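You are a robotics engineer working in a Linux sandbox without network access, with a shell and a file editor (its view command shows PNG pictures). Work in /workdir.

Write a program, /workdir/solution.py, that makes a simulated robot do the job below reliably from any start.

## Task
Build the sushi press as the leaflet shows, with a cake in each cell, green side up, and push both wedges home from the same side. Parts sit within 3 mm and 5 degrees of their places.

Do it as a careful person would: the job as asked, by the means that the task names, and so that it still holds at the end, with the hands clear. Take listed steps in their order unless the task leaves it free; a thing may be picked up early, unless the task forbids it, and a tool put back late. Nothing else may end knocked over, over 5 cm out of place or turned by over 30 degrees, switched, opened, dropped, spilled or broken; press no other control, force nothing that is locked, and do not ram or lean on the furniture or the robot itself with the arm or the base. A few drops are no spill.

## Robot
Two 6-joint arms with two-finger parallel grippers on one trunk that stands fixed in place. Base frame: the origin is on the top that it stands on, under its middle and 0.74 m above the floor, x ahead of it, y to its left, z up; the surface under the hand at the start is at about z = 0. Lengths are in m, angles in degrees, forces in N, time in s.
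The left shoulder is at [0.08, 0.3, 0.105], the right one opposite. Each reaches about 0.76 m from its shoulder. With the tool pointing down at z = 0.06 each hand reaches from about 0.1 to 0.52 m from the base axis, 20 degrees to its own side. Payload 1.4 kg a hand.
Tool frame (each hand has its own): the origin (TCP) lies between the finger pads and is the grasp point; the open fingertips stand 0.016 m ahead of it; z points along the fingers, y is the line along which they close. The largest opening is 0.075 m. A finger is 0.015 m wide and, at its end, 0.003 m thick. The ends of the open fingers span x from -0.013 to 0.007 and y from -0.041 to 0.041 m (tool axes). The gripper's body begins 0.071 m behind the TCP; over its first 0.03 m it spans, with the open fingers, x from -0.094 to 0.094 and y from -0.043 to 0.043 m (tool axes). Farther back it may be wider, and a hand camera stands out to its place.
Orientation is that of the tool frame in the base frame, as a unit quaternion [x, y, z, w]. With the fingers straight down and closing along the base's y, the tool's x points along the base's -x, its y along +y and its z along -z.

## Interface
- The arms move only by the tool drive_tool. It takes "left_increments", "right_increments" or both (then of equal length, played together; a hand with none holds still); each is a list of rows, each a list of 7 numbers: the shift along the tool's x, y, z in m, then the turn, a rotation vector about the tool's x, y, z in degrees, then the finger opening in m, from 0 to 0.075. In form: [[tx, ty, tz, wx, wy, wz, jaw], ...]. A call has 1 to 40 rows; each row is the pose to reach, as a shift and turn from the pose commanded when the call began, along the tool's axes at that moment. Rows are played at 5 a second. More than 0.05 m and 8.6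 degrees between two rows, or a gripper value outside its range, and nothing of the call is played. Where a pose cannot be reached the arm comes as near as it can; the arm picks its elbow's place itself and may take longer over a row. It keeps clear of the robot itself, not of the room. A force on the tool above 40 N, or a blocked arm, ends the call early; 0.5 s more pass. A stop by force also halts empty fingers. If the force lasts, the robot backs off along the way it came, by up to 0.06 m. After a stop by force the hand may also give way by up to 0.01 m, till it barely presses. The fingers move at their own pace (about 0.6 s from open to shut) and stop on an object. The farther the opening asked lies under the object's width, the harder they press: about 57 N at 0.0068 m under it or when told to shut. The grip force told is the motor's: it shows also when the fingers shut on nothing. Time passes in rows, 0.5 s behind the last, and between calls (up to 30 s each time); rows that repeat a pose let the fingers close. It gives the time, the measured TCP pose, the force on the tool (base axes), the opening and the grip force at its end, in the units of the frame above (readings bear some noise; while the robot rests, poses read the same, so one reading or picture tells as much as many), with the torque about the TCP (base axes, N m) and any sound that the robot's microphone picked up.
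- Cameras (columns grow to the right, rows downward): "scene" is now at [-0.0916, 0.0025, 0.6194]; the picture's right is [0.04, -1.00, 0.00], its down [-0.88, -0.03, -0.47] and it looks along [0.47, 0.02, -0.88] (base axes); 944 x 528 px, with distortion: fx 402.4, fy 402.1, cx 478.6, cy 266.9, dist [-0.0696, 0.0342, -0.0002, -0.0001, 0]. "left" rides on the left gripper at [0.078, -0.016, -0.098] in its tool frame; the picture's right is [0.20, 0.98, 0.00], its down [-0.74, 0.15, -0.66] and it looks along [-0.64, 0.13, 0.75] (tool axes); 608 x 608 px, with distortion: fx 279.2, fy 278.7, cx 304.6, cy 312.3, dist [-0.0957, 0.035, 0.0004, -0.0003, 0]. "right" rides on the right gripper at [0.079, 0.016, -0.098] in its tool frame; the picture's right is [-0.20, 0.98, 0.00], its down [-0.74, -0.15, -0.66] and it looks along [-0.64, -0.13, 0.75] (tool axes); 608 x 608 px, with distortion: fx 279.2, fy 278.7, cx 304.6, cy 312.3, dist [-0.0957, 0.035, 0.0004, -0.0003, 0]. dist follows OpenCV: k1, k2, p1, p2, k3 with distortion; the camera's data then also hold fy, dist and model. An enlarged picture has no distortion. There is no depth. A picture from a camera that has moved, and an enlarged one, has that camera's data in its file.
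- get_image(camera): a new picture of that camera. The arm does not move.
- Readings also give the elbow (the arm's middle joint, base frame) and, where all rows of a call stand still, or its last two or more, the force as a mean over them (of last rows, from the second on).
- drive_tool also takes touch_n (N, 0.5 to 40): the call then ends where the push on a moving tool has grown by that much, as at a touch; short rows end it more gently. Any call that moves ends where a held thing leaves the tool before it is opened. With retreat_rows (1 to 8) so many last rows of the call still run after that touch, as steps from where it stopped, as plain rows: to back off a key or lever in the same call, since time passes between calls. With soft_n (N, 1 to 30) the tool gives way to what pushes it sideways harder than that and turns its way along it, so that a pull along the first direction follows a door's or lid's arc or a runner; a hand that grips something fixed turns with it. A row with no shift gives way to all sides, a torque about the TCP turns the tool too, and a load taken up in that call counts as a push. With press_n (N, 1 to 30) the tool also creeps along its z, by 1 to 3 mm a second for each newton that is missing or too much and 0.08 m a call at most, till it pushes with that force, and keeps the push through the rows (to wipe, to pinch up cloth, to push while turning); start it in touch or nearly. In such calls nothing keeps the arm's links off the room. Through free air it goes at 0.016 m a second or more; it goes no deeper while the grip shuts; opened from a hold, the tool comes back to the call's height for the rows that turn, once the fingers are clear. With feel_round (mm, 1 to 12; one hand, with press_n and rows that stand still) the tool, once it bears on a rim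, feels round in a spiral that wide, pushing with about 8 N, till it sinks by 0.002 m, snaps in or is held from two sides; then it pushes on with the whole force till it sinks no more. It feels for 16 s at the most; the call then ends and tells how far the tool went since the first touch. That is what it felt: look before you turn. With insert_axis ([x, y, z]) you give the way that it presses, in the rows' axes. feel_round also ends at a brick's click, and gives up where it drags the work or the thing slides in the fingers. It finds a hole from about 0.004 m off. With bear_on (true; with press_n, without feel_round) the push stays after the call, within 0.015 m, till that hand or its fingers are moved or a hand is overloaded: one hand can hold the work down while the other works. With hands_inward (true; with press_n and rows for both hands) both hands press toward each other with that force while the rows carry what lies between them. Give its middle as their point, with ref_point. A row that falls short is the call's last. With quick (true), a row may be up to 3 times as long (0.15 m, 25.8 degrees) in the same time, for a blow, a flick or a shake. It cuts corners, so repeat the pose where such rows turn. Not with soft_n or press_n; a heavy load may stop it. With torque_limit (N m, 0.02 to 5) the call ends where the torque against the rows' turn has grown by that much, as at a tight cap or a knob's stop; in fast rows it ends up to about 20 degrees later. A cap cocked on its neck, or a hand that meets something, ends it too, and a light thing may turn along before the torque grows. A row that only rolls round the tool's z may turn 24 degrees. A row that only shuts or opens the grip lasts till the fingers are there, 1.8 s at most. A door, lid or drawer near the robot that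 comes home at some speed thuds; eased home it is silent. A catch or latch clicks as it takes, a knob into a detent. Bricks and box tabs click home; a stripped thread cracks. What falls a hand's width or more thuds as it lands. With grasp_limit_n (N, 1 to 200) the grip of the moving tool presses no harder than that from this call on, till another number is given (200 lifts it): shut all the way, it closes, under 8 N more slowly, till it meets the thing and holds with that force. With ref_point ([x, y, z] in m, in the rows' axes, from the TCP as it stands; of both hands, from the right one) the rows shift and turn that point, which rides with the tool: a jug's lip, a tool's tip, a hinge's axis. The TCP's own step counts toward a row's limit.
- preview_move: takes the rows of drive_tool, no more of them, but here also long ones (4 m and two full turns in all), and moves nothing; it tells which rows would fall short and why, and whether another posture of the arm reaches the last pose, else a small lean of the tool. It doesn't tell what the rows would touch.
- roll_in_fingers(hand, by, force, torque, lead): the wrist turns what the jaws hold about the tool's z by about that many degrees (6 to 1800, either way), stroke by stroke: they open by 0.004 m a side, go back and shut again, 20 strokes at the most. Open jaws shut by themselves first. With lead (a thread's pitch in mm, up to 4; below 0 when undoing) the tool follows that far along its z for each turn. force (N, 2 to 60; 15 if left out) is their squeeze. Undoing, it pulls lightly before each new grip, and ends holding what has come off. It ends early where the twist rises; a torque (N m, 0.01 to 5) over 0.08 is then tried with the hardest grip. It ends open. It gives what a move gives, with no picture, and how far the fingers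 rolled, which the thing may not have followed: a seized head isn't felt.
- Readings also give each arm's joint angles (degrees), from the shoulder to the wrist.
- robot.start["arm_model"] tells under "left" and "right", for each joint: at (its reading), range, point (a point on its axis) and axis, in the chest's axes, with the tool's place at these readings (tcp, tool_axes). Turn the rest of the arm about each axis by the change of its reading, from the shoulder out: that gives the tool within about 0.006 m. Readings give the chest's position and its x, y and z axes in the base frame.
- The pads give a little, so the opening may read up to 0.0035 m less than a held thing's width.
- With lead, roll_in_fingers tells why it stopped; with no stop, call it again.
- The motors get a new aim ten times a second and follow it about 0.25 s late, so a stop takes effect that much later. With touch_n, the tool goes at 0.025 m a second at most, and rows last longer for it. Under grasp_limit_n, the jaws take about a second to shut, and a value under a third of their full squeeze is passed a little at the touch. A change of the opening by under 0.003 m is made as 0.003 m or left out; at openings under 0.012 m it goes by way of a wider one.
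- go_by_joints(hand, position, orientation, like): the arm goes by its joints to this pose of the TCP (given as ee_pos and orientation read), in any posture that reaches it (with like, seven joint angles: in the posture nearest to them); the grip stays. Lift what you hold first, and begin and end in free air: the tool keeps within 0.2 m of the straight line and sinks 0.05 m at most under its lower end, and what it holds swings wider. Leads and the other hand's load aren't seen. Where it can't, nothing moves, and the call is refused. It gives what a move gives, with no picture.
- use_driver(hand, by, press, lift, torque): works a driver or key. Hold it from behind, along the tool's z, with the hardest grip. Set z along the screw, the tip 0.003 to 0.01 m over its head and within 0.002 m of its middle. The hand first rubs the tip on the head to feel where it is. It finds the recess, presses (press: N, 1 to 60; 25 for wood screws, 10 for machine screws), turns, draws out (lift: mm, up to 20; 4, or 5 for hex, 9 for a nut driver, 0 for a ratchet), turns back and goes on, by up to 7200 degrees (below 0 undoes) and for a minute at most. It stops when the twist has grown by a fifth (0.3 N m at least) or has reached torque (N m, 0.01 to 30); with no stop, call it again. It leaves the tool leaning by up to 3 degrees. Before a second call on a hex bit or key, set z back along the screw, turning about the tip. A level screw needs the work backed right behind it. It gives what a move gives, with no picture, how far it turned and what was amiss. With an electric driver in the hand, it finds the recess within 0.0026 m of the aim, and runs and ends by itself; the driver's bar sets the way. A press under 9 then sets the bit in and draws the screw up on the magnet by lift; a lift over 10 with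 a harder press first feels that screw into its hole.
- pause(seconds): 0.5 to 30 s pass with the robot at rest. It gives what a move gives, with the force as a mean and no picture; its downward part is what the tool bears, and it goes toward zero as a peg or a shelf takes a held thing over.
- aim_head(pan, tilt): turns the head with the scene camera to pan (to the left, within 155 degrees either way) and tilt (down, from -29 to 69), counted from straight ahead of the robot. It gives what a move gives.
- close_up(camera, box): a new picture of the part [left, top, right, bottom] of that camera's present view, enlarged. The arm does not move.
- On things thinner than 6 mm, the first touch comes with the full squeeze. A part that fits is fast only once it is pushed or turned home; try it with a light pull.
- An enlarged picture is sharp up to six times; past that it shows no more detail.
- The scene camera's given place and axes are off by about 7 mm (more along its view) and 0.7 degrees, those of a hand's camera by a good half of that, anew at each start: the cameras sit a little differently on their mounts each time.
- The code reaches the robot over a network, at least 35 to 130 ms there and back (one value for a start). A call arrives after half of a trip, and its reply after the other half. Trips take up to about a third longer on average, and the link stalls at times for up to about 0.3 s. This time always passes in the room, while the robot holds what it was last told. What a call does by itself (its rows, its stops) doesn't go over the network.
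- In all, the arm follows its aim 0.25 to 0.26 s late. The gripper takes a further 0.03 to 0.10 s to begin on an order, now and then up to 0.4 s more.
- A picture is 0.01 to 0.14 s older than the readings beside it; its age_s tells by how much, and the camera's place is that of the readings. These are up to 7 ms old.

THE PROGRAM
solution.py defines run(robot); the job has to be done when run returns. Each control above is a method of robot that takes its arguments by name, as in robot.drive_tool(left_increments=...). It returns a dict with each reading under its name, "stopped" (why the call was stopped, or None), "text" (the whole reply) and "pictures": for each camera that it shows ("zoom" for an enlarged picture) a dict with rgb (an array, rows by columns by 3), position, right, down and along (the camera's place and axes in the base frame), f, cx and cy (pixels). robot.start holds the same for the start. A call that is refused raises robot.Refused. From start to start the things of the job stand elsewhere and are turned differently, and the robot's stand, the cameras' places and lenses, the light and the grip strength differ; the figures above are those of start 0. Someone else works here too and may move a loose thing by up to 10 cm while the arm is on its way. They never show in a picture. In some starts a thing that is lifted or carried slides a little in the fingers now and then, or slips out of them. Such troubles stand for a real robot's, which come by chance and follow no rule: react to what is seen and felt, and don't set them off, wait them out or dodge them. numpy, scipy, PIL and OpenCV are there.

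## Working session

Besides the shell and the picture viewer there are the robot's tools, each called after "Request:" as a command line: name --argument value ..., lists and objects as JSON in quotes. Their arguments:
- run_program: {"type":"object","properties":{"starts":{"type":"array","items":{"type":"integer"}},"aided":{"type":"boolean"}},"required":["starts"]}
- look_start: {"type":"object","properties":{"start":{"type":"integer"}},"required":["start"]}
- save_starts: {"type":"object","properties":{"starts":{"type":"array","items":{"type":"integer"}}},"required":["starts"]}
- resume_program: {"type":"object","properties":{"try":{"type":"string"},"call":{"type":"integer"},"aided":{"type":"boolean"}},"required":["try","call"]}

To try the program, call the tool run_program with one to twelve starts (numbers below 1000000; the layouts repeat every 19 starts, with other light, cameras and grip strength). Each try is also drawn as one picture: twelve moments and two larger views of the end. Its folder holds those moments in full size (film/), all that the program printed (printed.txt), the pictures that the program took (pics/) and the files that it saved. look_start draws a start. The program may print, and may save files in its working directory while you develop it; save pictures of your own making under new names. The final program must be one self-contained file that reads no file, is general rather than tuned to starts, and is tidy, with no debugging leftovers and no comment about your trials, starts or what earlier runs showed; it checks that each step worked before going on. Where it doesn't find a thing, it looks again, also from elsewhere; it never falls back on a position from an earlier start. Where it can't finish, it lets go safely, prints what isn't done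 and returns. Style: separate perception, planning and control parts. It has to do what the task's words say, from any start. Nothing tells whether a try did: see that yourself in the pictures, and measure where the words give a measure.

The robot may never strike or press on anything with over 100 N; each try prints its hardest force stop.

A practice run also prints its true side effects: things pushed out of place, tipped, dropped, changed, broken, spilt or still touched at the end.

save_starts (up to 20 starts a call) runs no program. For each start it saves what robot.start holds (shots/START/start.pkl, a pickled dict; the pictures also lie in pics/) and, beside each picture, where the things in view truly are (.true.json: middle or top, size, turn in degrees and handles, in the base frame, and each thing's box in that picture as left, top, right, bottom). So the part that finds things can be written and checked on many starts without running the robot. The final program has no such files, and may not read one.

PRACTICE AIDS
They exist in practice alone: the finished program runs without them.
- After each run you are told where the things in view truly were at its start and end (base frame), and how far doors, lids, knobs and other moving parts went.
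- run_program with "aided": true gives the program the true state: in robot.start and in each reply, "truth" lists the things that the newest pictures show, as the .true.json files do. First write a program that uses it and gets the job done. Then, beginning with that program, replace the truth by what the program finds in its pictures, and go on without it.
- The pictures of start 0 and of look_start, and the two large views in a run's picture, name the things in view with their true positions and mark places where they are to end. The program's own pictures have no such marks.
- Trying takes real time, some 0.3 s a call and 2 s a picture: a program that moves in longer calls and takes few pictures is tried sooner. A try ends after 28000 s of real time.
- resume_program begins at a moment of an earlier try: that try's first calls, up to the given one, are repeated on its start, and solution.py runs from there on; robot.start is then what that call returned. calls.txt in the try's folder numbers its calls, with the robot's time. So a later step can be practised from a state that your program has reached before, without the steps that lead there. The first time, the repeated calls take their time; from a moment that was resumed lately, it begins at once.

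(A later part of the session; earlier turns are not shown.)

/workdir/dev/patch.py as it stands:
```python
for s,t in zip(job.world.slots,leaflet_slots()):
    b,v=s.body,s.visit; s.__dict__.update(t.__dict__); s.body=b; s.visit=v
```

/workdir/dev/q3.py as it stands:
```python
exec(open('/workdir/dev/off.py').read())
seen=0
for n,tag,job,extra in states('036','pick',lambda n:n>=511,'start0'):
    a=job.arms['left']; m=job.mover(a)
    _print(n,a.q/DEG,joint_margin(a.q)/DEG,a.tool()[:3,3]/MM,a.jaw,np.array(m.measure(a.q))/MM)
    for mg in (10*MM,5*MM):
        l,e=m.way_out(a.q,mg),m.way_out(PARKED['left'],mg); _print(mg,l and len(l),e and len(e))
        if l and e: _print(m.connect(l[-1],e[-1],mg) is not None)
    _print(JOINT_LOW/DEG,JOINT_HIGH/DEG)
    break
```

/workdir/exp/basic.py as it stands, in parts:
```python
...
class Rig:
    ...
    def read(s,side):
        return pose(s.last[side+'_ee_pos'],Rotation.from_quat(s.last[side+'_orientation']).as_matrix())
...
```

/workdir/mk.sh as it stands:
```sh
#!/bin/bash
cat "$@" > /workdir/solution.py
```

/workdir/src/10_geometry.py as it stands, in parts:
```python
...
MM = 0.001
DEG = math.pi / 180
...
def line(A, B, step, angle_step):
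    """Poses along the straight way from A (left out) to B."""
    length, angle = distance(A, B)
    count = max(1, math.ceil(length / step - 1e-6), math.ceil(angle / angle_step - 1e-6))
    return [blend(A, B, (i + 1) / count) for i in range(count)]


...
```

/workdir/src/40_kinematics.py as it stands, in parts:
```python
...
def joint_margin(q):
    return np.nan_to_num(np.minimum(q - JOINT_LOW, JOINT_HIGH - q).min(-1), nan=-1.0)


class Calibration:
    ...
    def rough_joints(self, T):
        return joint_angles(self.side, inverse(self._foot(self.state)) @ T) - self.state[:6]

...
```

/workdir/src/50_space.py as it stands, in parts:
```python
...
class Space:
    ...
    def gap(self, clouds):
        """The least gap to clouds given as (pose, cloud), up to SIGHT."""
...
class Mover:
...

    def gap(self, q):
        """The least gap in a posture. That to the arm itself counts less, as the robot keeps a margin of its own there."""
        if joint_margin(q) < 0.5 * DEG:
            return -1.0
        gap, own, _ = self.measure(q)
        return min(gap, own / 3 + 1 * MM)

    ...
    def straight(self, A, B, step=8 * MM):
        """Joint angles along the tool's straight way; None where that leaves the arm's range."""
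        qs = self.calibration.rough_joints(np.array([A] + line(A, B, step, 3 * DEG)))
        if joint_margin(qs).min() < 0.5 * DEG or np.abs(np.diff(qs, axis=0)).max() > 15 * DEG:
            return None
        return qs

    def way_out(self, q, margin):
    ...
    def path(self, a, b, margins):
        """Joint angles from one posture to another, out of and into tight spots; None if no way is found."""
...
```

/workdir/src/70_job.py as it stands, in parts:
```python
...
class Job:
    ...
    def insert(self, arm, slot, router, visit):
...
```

```bash
cd /workdir && cat src/54_routes.py src/52_grips.py; grep -n "\.gap(\|\.straight(" src/*.py
```

```text
# ======================================================================================
# Planning: the route of a part into its slot
# ======================================================================================
PARKED = {side: np.array([115 * s, 5, 5, 75, 0, 0]) * DEG for side, s in zip(SIDES, (1, -1))}
TIGHTEST, LOWEST, STEEPEST, FIRST_LIFT, RELAY_PRICE = 0.8 * MM, 1.3 * MM, 62 * DEG, 15 * MM, 4.0
TAKING_CLEARANCES = (1.3, 2.5, 4, 6, 9, 13)
CAMERA_CORNERS = MM * np.array([(x, y, z) for x, z in ((103, -81), (122, -104)) for y in (-40, 40)])
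HAND_CORNERS = np.vstack([FINGERS[1].corners, FINGERS[-1].corners, PALM.corners, CAMERA_CORNERS])


def arm_nodes(calibration, q, jaw):
    links = calibration.links(q)
    return [Node(links[k], shape) for k, shape in LINKS.items()] + hand_nodes(links[-1], jaw, calibration.mount())


def tightness(gap):
    return 3 * max(0.0, 1 - gap / (6 * MM)) ** 2 if gap >= TIGHTEST else math.inf


def hand_bottom(T):
    return (T[..., 2, :3] @ HAND_CORNERS.T).min(-1) + T[..., 2, 3]


def strain(calibration, poses, *shifts):
    """A price for tool poses, and the same shifted, by their lean and how near they bring the joints to their ends."""
    lean = np.arccos(np.clip(-poses[:, 2, 2], -1, 1))
    price, upright = np.full(len(poses), np.inf), lean < STEEPEST
    margin = np.min([joint_margin(calibration.rough_joints(pose(offset) @ poses[upright]))
                     for offset in (np.zeros(3),) + shifts], axis=0)
    price[upright] = np.where(margin > 2.5 * DEG, np.maximum(10 * DEG - margin, 0) / (4 * DEG), np.inf)
    return price + (lean / (50 * DEG)) ** 2


def finite_order(prices):
    order = np.argsort(prices, kind='stable')
    return order[np.isfinite(prices[order])]


class Visit:
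    """A stop of a hand at a part: the part's pose, the jaws' opening, and the shift that takes the open hand clear."""

    def __init__(self, side, grip, part, jaw, away, cost):
        self.side, self.grip, self.part, self.jaw, self.away, self.cost = side, grip, part, jaw, away, cost
        self.T, self.drop = part @ grip.T, None


class Router:
    """Chooses the arm and the grip that bring one part into a slot, if need be by way of a rest on the table."""

    def __init__(self, world, calibrations, body, slot):
        self.world, self.calibrations, self.body, self.slot = world, calibrations, body, slot
        self.grips, self.grip_poses = grips_of(body.kind)
        self.grip_costs = np.array([grip.cost for grip in self.grips])
        for T in body.failed_grips:
            self.grip_costs += 3 * np.exp(-np.linalg.norm((self.grip_poses - T) @ PAD[:, 3], axis=1) / (12 * MM))
        self.spaces = {side: Space(world.obstacles(without=body) + arm_nodes(calibrations[other], PARKED[other], WIDEST))
                       for side, other in (SIDES, SIDES[::-1])}
        self.way = world.base.T[:3, :3] @ slot.way
        self.seat_strains = {side: np.min([strain(calibrations[side], T @ self.grip_poses, (slot.clear - slot.drops[0]) * self.way)
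                                           for T in slot.poses(world.base, slot.drops[0])], axis=0) for side in SIDES}
        self.seats, self.onwards = {}, {}

    def visit(self, side, grip, part, clearances, taking=False):
        """The best way for the open hand to and from a part; None if there is none. To take it, the hand must keep clear of it."""
        calibration, T, options = self.calibrations[side], part @ grip.T, []
        q = calibration.rough_joints(T)
        for clearance in clearances:
            jaw = min(grip.width + 2 * clearance * MM, WIDEST)
            own = grip.own_gap(jaw, calibration.mount())
            if own < (TIGHTEST if taking else -1 * MM):
                continue
            mover = Mover(calibration, self.spaces[side], jaw)
            gap = mover.gap(q)
            if gap < TIGHTEST:
                break
            price = (1.0 if taking else 0.4) * tightness(max(own, TIGHTEST)) + max(TIGHTEST - own, 0) / MM
            options.append((price + tightness(gap) - 0.01 * clearance, price, gap, mover))
            if own > 8 * MM:
                break
        if not options:
            return None
        _, price, gap, mover = min(options, key=lambda option: option[0])
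        height = max(apply(part, self.body.shape.corners)[:, 2].max() - hand_bottom(T) + 12 * MM, 25 * MM)
        best = None
        for away in (height * Z, min(height / -T[2, 2], 70 * MM) * -T[:3, 2]):
            least = min([gap] + [mover.gap(calibration.rough_joints(moved(T, share * away))) for share in (1, 0.6, 0.3)])
            if price + tightness(least) < (best.cost - 0.2 if best else math.inf):
                best = Visit(side, grip, part, mover.jaw, away, price + tightness(least))
            if least > gap - 0.5 * MM:
                break
        return best

    def take(self, side, grip, part):
        return self.visit(side, grip, part, TAKING_CLEARANCES, taking=True)

    def seat(self, side, grip):
        """The best way to let the part go in its slot, priced with the arm's strain; None if there is none."""
        if (side, grip) not in self.seats:
            calibration, slot, best = self.calibrations[side], self.slot, None
            shut = Mover(calibration, self.spaces[side], grip.width)
            for drop in slot.drops:
                for part in slot.poses(self.world.base, drop):
                    T, out = part @ grip.T, (slot.clear - drop) * self.way
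                    price = strain(calibration, T[None], out)[0] + (drop - slot.drops[0]) / (5 * MM)
                    visit = price < (best.cost if best else math.inf) and self.visit(side, grip, part, (1.8, 3, 5))
                    if visit:
                        coming = min(shut.gap(calibration.rough_joints(moved(T, share * out))) for share in (1, 0.5))
                        visit.cost, visit.drop = visit.cost + price + tightness(coming + 1 * MM), drop
                        best = visit if visit.cost < (best.cost if best else math.inf) else best
            self.seats[side, grip] = best
        return self.seats[side, grip]

    def take_strains(self, side, part):
        poses = part @ self.grip_poses
        above = hand_bottom(poses) > apply(part, self.body.shape.corners)[:, 2].min()
        return np.where(above, strain(self.calibrations[side], poses, FIRST_LIFT * Z) + self.grip_costs, np.inf)

    def direct(self, part, patience=60):
        """The price and the first visit of the best route with no rest between."""
        rough = np.array([self.take_strains(side, part) for side in SIDES])
        total = rough + [self.seat_strains[side] for side in SIDES]
        best, chosen = math.inf, None
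        for k, i in zip(*np.unravel_index(finite_order(total.ravel()), total.shape)):
            if total[k, i] > best - 0.5 or patience < 0:
                break
            patience -= 1 if chosen else 0.1
            take = self.take(SIDES[k], self.grips[i], part)
            seat = take and total[k, i] + take.cost < best and self.seat(SIDES[k], self.grips[i])
            if seat and rough[k, i] + take.cost + seat.cost < best:
                best, chosen = rough[k, i] + take.cost + seat.cost, take
        return best, chosen

    def _room(self, points):
        """How far points are from everything on the table."""
        cell, corner = 5 * MM, self.world.zone()[:, 0]
        free = np.zeros(np.ceil(np.ptp(self.world.zone(), axis=1) / cell).astype(int), np.uint8)
        free[1:-1, 1:-1] = 1
        feet = [Node(pose(foot), LINKS[0]) for foot in ARM_FOOT.values()]
        for node in self.world.obstacles(without=self.body)[1:] + feet:
            for solid in node.shape.solids:
                outline = np.round((apply(node.T, solid.corners)[:, :2] - corner) / cell).astype(np.int32)
                cv2.fillConvexPoly(free, cv2.convexHull(np.ascontiguousarray(outline[:, ::-1])), 0)
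        cells = np.clip(np.round((points[..., :2] - corner) / cell).astype(int), 0, np.array(free.shape) - 1)
        return cv2.distanceTransform(free, cv2.DIST_L2, 3)[cells[..., 0], cells[..., 1]] * cell

    def relays(self):
        """Poses in which the part could rest on the bare table, their prices, and a guess at the price from there on."""
        shape, (low, high) = self.body.shape, self.world.zone()[1]
        spots = [(x, y, 0) for x in np.arange(0.09, 0.5, 0.035) for y in np.arange(low + 0.12, high - 0.1, 0.05)]
        places = np.array([pose(spot) @ turn(Z, yaw) for spot in spots for yaw in np.arange(0, 360, 30) * DEG])
        poses, prices, onwards = [], [], []
        for rest, turns in RESTS[self.body.kind]:
            T = lying(self.body.kind, rest)
            size = np.ptp(apply(T, shape.corners), axis=0)
            outline = apply(T, shape.face_points[:60]) @ np.swapaxes(places[:, :3, :3], 1, 2) + places[:, None, :3, 3]
            room = self._room(outline).min(1)
            here, room = places[room > 18 * MM] @ T, room[room > 18 * MM]
            onward = self._onward_guess(T, here)
            remote = np.linalg.norm(here[:, :2, 3] - (0.19, self.world.home[1] / 2), axis=1)
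            stranded = 16 + 10 * turns + 15 * remote
            for flip in symmetries(self.body.kind):
                poses.append(here @ flip)
                prices.append(RELAY_PRICE + 0.25 * size[2] / size[:2].min() + 2 * np.maximum(1 - room / (45 * MM), 0) + 3 * remote)
                onwards.append(np.minimum(onward, stranded))
        poses, prices = np.concatenate(poses), np.concatenate(prices)
        for T in self.body.rested:
            alike = np.abs((poses[:, :3, :3] * T[:3, :3]).sum(1)).min(1) > math.cos(40 * DEG)
            prices = prices + 8 * (alike & (np.linalg.norm(poses[:, :3, 3] - T[:3, 3], axis=1) < 0.08))
        return poses, prices, np.concatenate(onwards)

    def _onward_guess(self, rest, parts):
        """For parts that all lie as `rest` does: the price of the direct route, were nothing in the way of taking them."""
        held, guess = rest @ self.grip_poses, np.full(len(parts), np.inf)
        usable = (hand_bottom(held) > LOWEST) & (-held[:, 2, 2] > math.cos(STEEPEST))
        for side in SIDES:
            served = set()
            for i in finite_order(np.where(usable, self.grip_costs + self.seat_strains[side], np.inf))[:150]:
                grip = self.grips[i]
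                if grip.attitude not in served and self.seat(side, grip):
                    served.add(grip.attitude)
                    price = grip.cost + self.seat(side, grip).cost
                    guess = np.minimum(guess, price + strain(self.calibrations[side], parts @ grip.T, 30 * MM * Z))
        return guess

    def relay_guesses(self, side, grip):
        poses, prices, onwards = self.relays
        usable = np.nonzero(poses[:, 2, :3] @ grip.T[:3, 2] < -math.cos(STEEPEST))[0]
        tools, guesses = poses[usable] @ grip.T, np.full(len(poses), np.inf)
        guesses[usable] = np.where(hand_bottom(tools) > LOWEST, strain(self.calibrations[side], tools, 30 * MM * Z), np.inf)
        return guesses + prices + onwards

    def relay(self, side, grip, patience=8):
        """The price from here on and the visit that sets the held part down best."""
        poses, _, onwards = self.relays
        guesses, best, chosen = self.relay_guesses(side, grip), math.inf, None
        for j in finite_order(guesses):
            if guesses[j] > best - 1.5 or patience < 0:
                break
            patience -= 1 if chosen else 0.2
            put = self.visit(side, grip, poses[j], (1.8, 3, 5, 8))
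            if put:
                if j not in self.onwards:
                    self.onwards[j] = min(self.direct(poses[j], 10)[0], onwards[j] + 5)
                price = guesses[j] - onwards[j] + put.cost + self.onwards[j]
                if price < best:
                    best, chosen = price, put
        return best, chosen

    def lay_aside(self, side, grip):
        """For a part that sits too askew in the fingers to be set down level: a visit that lowers it to the table as it is."""
        poses, prices, _ = self.relays
        for spot in poses[finite_order(prices)[::40][:60], :3, 3]:
            tool = frame(spot, -Z, unit(np.cross(-Z, ARM_FOOT[side] - spot)))
            part = tool @ inverse(grip.T)
            part = moved(part, -min(apply(part, self.body.shape.corners)[:, 2].min(), hand_bottom(tool) - 4 * MM) * Z)
            roomy = self.spaces[side].gap([(moved(part, 12 * MM * Z), PART_CLOUDS[self.body.kind])]) > 10 * MM
            visit = roomy and self.visit(side, grip, part, (3, 5, 8))
            if visit:
                return visit
        return None

    def _relay_floors(self):
        """For each grip, the least that setting the part down and going on from there could cost."""
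        poses, prices, onwards = self.relays
        floors = np.full(len(self.grips), np.inf)
        _, examples, attitudes = np.unique(poses[:, 2].round(4), return_index=True, return_inverse=True, axis=0)
        for attitude, example in enumerate(examples):
            tools = poses[example] @ self.grip_poses
            usable = (hand_bottom(tools) > LOWEST) & (-tools[:, 2, 2] > math.cos(STEEPEST))
            floors[usable] = np.minimum(floors[usable], (prices + onwards)[attitudes == attitude].min())
        return floors

    def by_relay(self):
        """The price and the first visit of the best route that has a rest between."""
        options, best, chosen, floors = [], math.inf, None, self._relay_floors()
        for side in SIDES:
            rough, served = self.take_strains(side, self.body.T), {}
            for i in finite_order(rough + floors)[:600]:
                grip = self.grips[i]
                known = served.get(grip.attitude, (math.inf,))[0]
                take = rough[i] + floors[i] < known - 0.5 and self.take(side, grip, self.body.T)
                if take and rough[i] + floors[i] + take.cost < known:
                    served[grip.attitude] = rough[i] + floors[i] + take.cost, rough[i] + take.cost, take
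            options += [(price + self.relay_guesses(side, take.grip).min(initial=math.inf), price, take)
                        for _, price, take in served.values()]
        for guess, price, take in sorted(options, key=lambda option: option[0])[:5]:
            if guess < best - 1.5:
                total = price + self.relay(take.side, take.grip)[0]
                best, chosen = (total, take) if total < best else (best, chosen)
        return best, chosen

    def improvise(self):
        """For a part that no listed grip takes well: varies the grips, skewing them too, till one has room."""
        rng, part, ranked = np.random.default_rng(0), self.body.T, []
        upright = [grip for grip in self.grips if (part @ grip.T)[2, 2] < -0.45]
        for scale, count in ((1.7, 1500), (1, 250), (0.7, 200), (0.5, 200), (0.3, 150), (0.2, 150)):
            parents = [(side, grip) for _, side, grip in ranked[:12]] or list(itertools.product(SIDES, upright))
            for i in rng.integers(len(parents), size=count):
                side, grip = parents[i][0], parents[i][1].varied(rng, scale)
                ranked.append((self._shortfall(side, grip), side, grip))
            ranked.sort(key=lambda entry: entry[0])
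        takes = [(price, self.take(side, grip, part)) for price, side, grip in ranked[:30] if price < math.inf]
        return min(((price + take.cost, take) for price, take in takes if take), key=lambda t: t[0], default=(0, None))[1]

    def _shortfall(self, side, grip):
        """The price of taking the part with a grip, which goes on rising where the hand would collide."""
        calibration, T = self.calibrations[side], self.body.T @ grip.T
        price = grip.cost + strain(calibration, T[None], 2 * FIRST_LIFT * Z)[0]
        for clearance in TAKING_CLEARANCES if price < math.inf else ():
            jaw = min(grip.width + 2 * clearance * MM, WIDEST)
            if grip.own_gap(jaw, calibration.mount()) > 2 * MM:
                gap = Mover(calibration, self.spaces[side], jaw).gap(calibration.rough_joints(T))
                return price + 2 * tightness(max(gap, TIGHTEST)) + max(TIGHTEST - gap, 0) / (0.4 * MM)
        return math.inf

    def guess(self):
        """A quick guess at the price of the route."""
        return min([3 * RELAY_PRICE] + [(self.take_strains(side, self.body.T) + self.seat_strains[side]).min() for side in SIDES])

    def next_visit(self, side, grip):
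        """Where the held part goes: into the slot or, if that is too hard with this grip, onto the table."""
        seat = self.seat(side, grip)
        if seat and seat.cost < 2.5 * RELAY_PRICE:
            return seat
        price, put = self.relay(side, grip)
        return seat if seat and seat.cost < price else put or self.lay_aside(side, grip)


def choose_part(world, calibrations, slot):
    """The router of the loose part that is best for the slot, and the visit that takes it; None if none can be taken."""
    bodies = [body for body in world.loose() if body.kind == slot.kind]
    bodies = [body for body in bodies if world.on_press(body)] or bodies
    slots = [slot] + [s for s in world.slots if s.kind == slot.kind and s is not slot and not s.body]
    routers = [[Router(world, calibrations, body, s) for s in slots] for body in bodies]
    guesses = [[router.guess() for router in row] for row in routers]
    order = sorted(itertools.permutations(range(len(bodies))), key=lambda p: sum(guesses[i][k] for k, i in enumerate(p)))
    for router in dict.fromkeys(routers[p[0]][0] for p in order if p):
        price, visit = router.direct(router.body.T)
        if price > 2.5 * RELAY_PRICE:
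            price, visit = min((price, visit), router.by_relay(), key=lambda route: route[0])
        if visit is None or visit.cost > 3.5:
            rival = router.improvise()
            visit = rival if rival and (visit is None or rival.cost < visit.cost - 1) else visit
        if visit:
            return router, visit
    return None



def wedge_squeeze(world, calibrations, slot, further=0.0):
    """The visit in which one finger bears on the back of a post while the other pushes the wedge to its depth, or further.

    The opening then sets the depth, which the arm alone could not do as finely. The hand stands a little
    short, so that the finger behind the post is sure to touch it.
    """
    base, visits = world.base.T, []
    home, away, space = base @ slot.local, 30 * MM * Z, Space(world.obstacles(without=slot.body))
    for lean, price in ((12, 0), (9, 1), (16, 1)):
        along, closing = apply(turn(X, lean * DEG), np.array([-Z, Y]))
        tip = np.array([slot.local[0, 3], POST_HALF[1] * MM, POST_SHOULDER * MM]) + 8 * MM * along
        jaw = (tip[1] - slot.local[1, 3] - SHAPES['wedge'].low[1] - further) / closing[1]
        pads = tip - (jaw / 2 + 1.3 * MM) * closing - 8 * MM * along
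        for side, sign, sway in itertools.product(SIDES, (1, -1), (0, 15, -15, 30, -30)):
            T = base @ frame(pads, along, sign * closing) @ shift(z=4 * MM) @ turn(Y, sway * DEG) @ shift(z=-4 * MM) @ OFF_PAD
            cost = price + abs(sway) / 10 + strain(calibrations[side], T[None], away)[0]
            if cost < math.inf:
                cost += tightness(Mover(calibrations[side], space, WIDEST).gap(calibrations[side].rough_joints(T)))
            visits.append(Visit(side, Grip('wedge', inverse(home) @ T, jaw), home, WIDEST, away, cost))
    return min(visits, key=lambda visit: visit.cost)

# ======================================================================================
# Planning: ways to hold each kind of part
# ======================================================================================
WIDEST = 75 * MM
PAD = pose((1.5 * MM, 0, 8 * MM))
OFF_PAD = inverse(PAD)
PAD_SPACING = 2.0
PAD_POINTS = MM * np.array([(x, 0, z) for z in np.arange(-9, 16, PAD_SPACING)
                            for x in np.arange(6, -18 + 0.875 * max(z, 0), -PAD_SPACING)])


def cross_wall_pinches(thickness):
    return [(1, thickness, 0, [(x, 0, 30) for x in (0, -8, 8, -16, 16, -46, 46)] + [(x, 0, 7) for x in (0, -14, 14)]),
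            (2, 38, 0.5, [(x, 0, 19) for x in (0, -17, 17, -44, 44)]),
            (0, 54.8, 2, [(0, 0, 6)])]


# Pairs of opposite faces: their axis, their distance, a price for using them, and points midway between them (mm).
TAPERED = [(2, 11.5, 1.5, [(0, 12, 5.75)]), (2, 10.7, 1.5, [(0, 20, 5.35)])]
PINCHES = {'long wall': [(1, 10, 0, [(x, 0, z) for x in (0, -56, 56) for z in (36, 8)]),
                         (2, 44, 1, [(x, 0, 22) for x in (0, -56, 56)]),
                         (0, 48.8, 1, [(x, 0, 38) for x in (0, -56, 56)]),
                         (0, 11.4, 1, [(x, 0, 38) for x in (-97.3, 97.3)])],
           'end wall': cross_wall_pinches(10),
           'divider': cross_wall_pinches(6),
           'cake': [(1, 50, 0, [(x, 0, z) for x in (0, -13, 13) for z in (23, 8)]),
                    (0, 45, 0, [(0, y, z) for y in (0, -15, 15) for z in (23, 8)]),
                    (2, 29.8, 1, [(0, 0, 14.9), (0, -15, 14.9), (0, 15, 14.9), (-18, 0, 14.9), (18, 0, 14.9)])],
           'lid': [(1, 15.8, 0, [(x, 0, 35) for x in (0, -25, 25, -50, 50)]),
                   (1, 29.6, 0.5, [(x, 0, 25) for x in (0, -40, 40, -72, 72)]),
                   (1, 54.4, 1, [(x, 0, 9) for x in (0, -56, 56)]),
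                   (2, 38, 1, [(x, 0, 19) for x in (0, -50, 50)]),
                   (0, 48.8, 1, [(0, y, 8) for y in (-20, 20)])],
           'bar': [(1, 30, 0, [(x, 0, 8) for x in (0, -20, 20, -40, 40, -65, 65, -90, 90)]),
                   (2, 14, 1, [(x, y, 7) for x in (0, -50, 50) for y in (-8, 8)])],
           'wedge': [(0, 13.8, 0, [(0, y, z) for y in (-19, -24) for z in (11, 15)]),
                     (2, 19.9, 0, [(0, -19, 9.95)]),
                     (0, 8, 1, [(0, 4, 7), (0, 18, 6)]),
                     (1, 60, 1, [(0, 0, 5)])] + TAPERED}


class Grip:
    """The tool's pose in a part's frame, and the part's width between the pads."""

    def __init__(self, kind, T, width):
        self.kind, self.T, self.width, self.gaps = kind, T, width, {}

    def own_gap(self, jaw, mount):
        """The gap between the opened hand and the part itself."""
        if jaw not in self.gaps:
            self.gaps[jaw] = PART_SPACES[self.kind].gap(hand_clouds(self.T, jaw, mount))
        return self.gaps[jaw]


class Pinch(Grip):
    """A planned grip on a pair of faces, with a price for how poorly it holds.

    A cake, which bears only a light squeeze, asks for more of the pads and for a grip nearer its middle.
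    The hand may come askew (lean and twist, about its x and z); the part then turns as the pads close, into `square`.
    """

    def __init__(self, kind, faces, square, askew=(0.0, 0.0)):
        axis, width, price = faces[:3]
        super().__init__(kind, square @ PAD @ turn(X, askew[0]) @ turn(Z, askew[1]) @ OFF_PAD if any(askew) else square, width * MM)
        self.faces, self.square, self.askew = faces, square, np.array(askew)
        self.flush = not any(askew) and faces not in TAPERED
        self.attitude = tuple(np.round(square[:3, 1:3].ravel(), 2))
        shape, points = SHAPES[kind], apply(self.T, PAD_POINTS)
        closing = self.T[:3, 1] / self.T[axis, 1]
        points = points + np.outer(square[axis, 3] - points[:, axis], closing)
        inset = (width / 2 - 1.2) * MM * closing
        held = points[(shape.material_at(points + inset) >= 0) & (shape.material_at(points - inset) >= 0)]
        area, self.cost = len(held) * PAD_SPACING ** 2, math.inf
        if area >= 24 and np.abs(askew).max() < 38 * DEG:
            lever = np.linalg.norm(held.mean(0) - shape.face_points.mean(0))
            good_area, good_lever = (300, 11 * MM) if kind == 'cake' else (110, 45 * MM)
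            self.cost = (price + max(good_area / area, 0.5) + (lever / good_lever) ** 2
                         + (askew[0] / (20 * DEG)) ** 2 + (askew[1] * shape.radius / (15 * MM)) ** 2)

    def varied(self, rng, scale):
        x, z, spin, lean, twist = rng.normal(size=5) * scale * (5 * MM, 2 * MM, 7 * DEG, 10 * DEG, 12 * DEG)
        return Pinch(self.kind, self.faces, self.square @ PAD @ shift(x, 0, z) @ turn(Y, spin) @ OFF_PAD, self.askew + (lean, twist))


@functools.cache
def grips_of(kind):
    """The square grips of a kind of part in which the pads cover enough of it, and their poses as one array."""
    grips = []
    for faces in PINCHES[kind]:
        y, u, v = np.roll(np.eye(3), -faces[0], 0)
        for anchor, angle, depth in itertools.product(faces[3], np.arange(0, 360, 15) * DEG, (-8, -5, -2, 1, 4)):
            z = math.cos(angle) * u + math.sin(angle) * v
            grips += [Pinch(kind, faces, frame((np.array(anchor) + depth * z) * MM, z, closing) @ OFF_PAD) for closing in (y, -y)]
    grips = [grip for grip in grips if grip.cost < math.inf]
    return grips, np.array([grip.T for grip in grips])


PART_SPACES = {kind: Space([Node(np.eye(4), SHAPES[kind])]) for kind in PINCHES}
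PART_CLOUDS = {kind: Cloud(skin(SHAPES[kind].solids, 6 * MM)) for kind in PINCHES}

src/50_space.py:86:        gap = self.space.gap(clouds + [(links[k], cloud) for k, cloud in LINK_CLOUDS.items()])
src/50_space.py:90:            own = min(own, space.gap([(back @ T, cloud) for T, cloud in clouds]))
src/50_space.py:119:        tight = min(self.gap(q) - 0.7 * MM, 4 * MM)
src/50_space.py:126:                qs = self.straight(T, end)
src/50_space.py:127:                if qs is not None and all(self.gap(step) >= tight for step in qs[1:]):
src/52_grips.py:52:            self.gaps[jaw] = PART_SPACES[self.kind].gap(hand_clouds(self.T, jaw, mount))
src/54_routes.py:74:            gap = mover.gap(q)
src/54_routes.py:87:            least = min([gap] + [mover.gap(calibration.rough_joints(moved(T, share * away))) for share in (1, 0.6, 0.3)])
src/54_routes.py:108:                        coming = min(shut.gap(calibration.rough_joints(moved(T, share * out))) for share in (1, 0.5))
src/54_routes.py:218:            roomy = self.spaces[side].gap([(moved(part, 12 * MM * Z), PART_CLOUDS[self.body.kind])]) > 10 * MM
src/54_routes.py:274:                gap = Mover(calibration, self.spaces[side], jaw).gap(calibration.rough_joints(T))
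src/54_routes.py:329:                cost += tightness(Mover(calibrations[side], space, WIDEST).gap(calibrations[side].rough_joints(T)))
```

```bash
cd /workdir && python3 - <<'E'
import sys; sys.path.insert(0,'dev'); from ed import *
sub('src/50_space.py','''    def gap(self, q):
        """The least gap in a posture. That to the arm itself counts less, as the robot keeps a margin of its own there."""
        if joint_margin(q) < 0.5 * DEG:
            return -1.0
''','''    def gap(self, q, spare=0.5 * DEG):
        """The least gap in a posture. That to the arm itself counts less, as the robot keeps a margin of its own there."""
        if joint_margin(q) < spare:
            return -1.0
''','''        """Joint angles along the tool's straight way; None where that leaves the arm's range."""
        qs = self.calibration.rough_joints(np.array([A] + line(A, B, step, 3 * DEG)))
        if joint_margin(qs).min() < 0.5 * DEG or np.abs(np.diff(qs, axis=0)).max() > 15 * DEG:
            return None
        return qs
''','''        """Joint angles along the tool's straight way; None where they would have to leap."""
        qs = self.calibration.rough_joints(np.array([A] + line(A, B, step, 3 * DEG)))
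        return qs if np.abs(np.diff(qs, axis=0)).max() < 15 * DEG else None
''','''        tight = min(self.gap(q) - 0.7 * MM, 4 * MM)
''','''        spare = min(joint_margin(q) - 1 * DEG, 0.5 * DEG)
        tight = min(self.gap(q, spare) - 0.7 * MM, 4 * MM)
''','all(self.gap(step) >= tight for','all(self.gap(step, spare) >= tight for')
E
python3 dev/q3.py 2>&1 | tail -5; sed -n 1,137p src/40_kinematics.py | grep -n "def \|nan" 
```

```text
0.01 7 1
True
0.005 7 1
True
[-146.  -88.  -70.  -88.  -88. -118.] [146. 118.  85.  88.  88. 118.]
16:def link_poses(side, q):
25:def tool_pose(side, q):
29:def joint_angles(side, T):
43:    lean = np.arctan2(r, h) - np.arccos(np.where(np.abs(cosine) < 1, cosine, np.nan))
48:def joint_margin(q):
49:    return np.nan_to_num(np.minimum(q - JOINT_LOW, JOINT_HIGH - q).min(-1), nan=-1.0)
61:    def __init__(self, side, mount):
67:    def doubt(self, share):
71:    def _foot(self, state):
74:    def _loads(self, q):
80:    def _model(self, q, state, loads):
83:    def mount(self):
86:    def tool(self, q):
91:    def links(self, q):
95:    def rough_joints(self, T):
98:    def joints(self, T):
102:                q = q + np.nan_to_num(goal - self.rough_joints(self.tool(q)))
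105:    def _camera(self, q):
109:        def at(state):
115:    def expected_camera(self, q):
119:    def learn(self, q, camera, covariance):
128:    def pin(self, q, camera):
132:    def learn_mount(self, mount, covariance):
```

```bash
cd /workdir && ./mk.sh src/*.py dev/tail.py && python3 -c "import ast;ast.parse(open('solution.py').read())"
```

```text
(no output)
```

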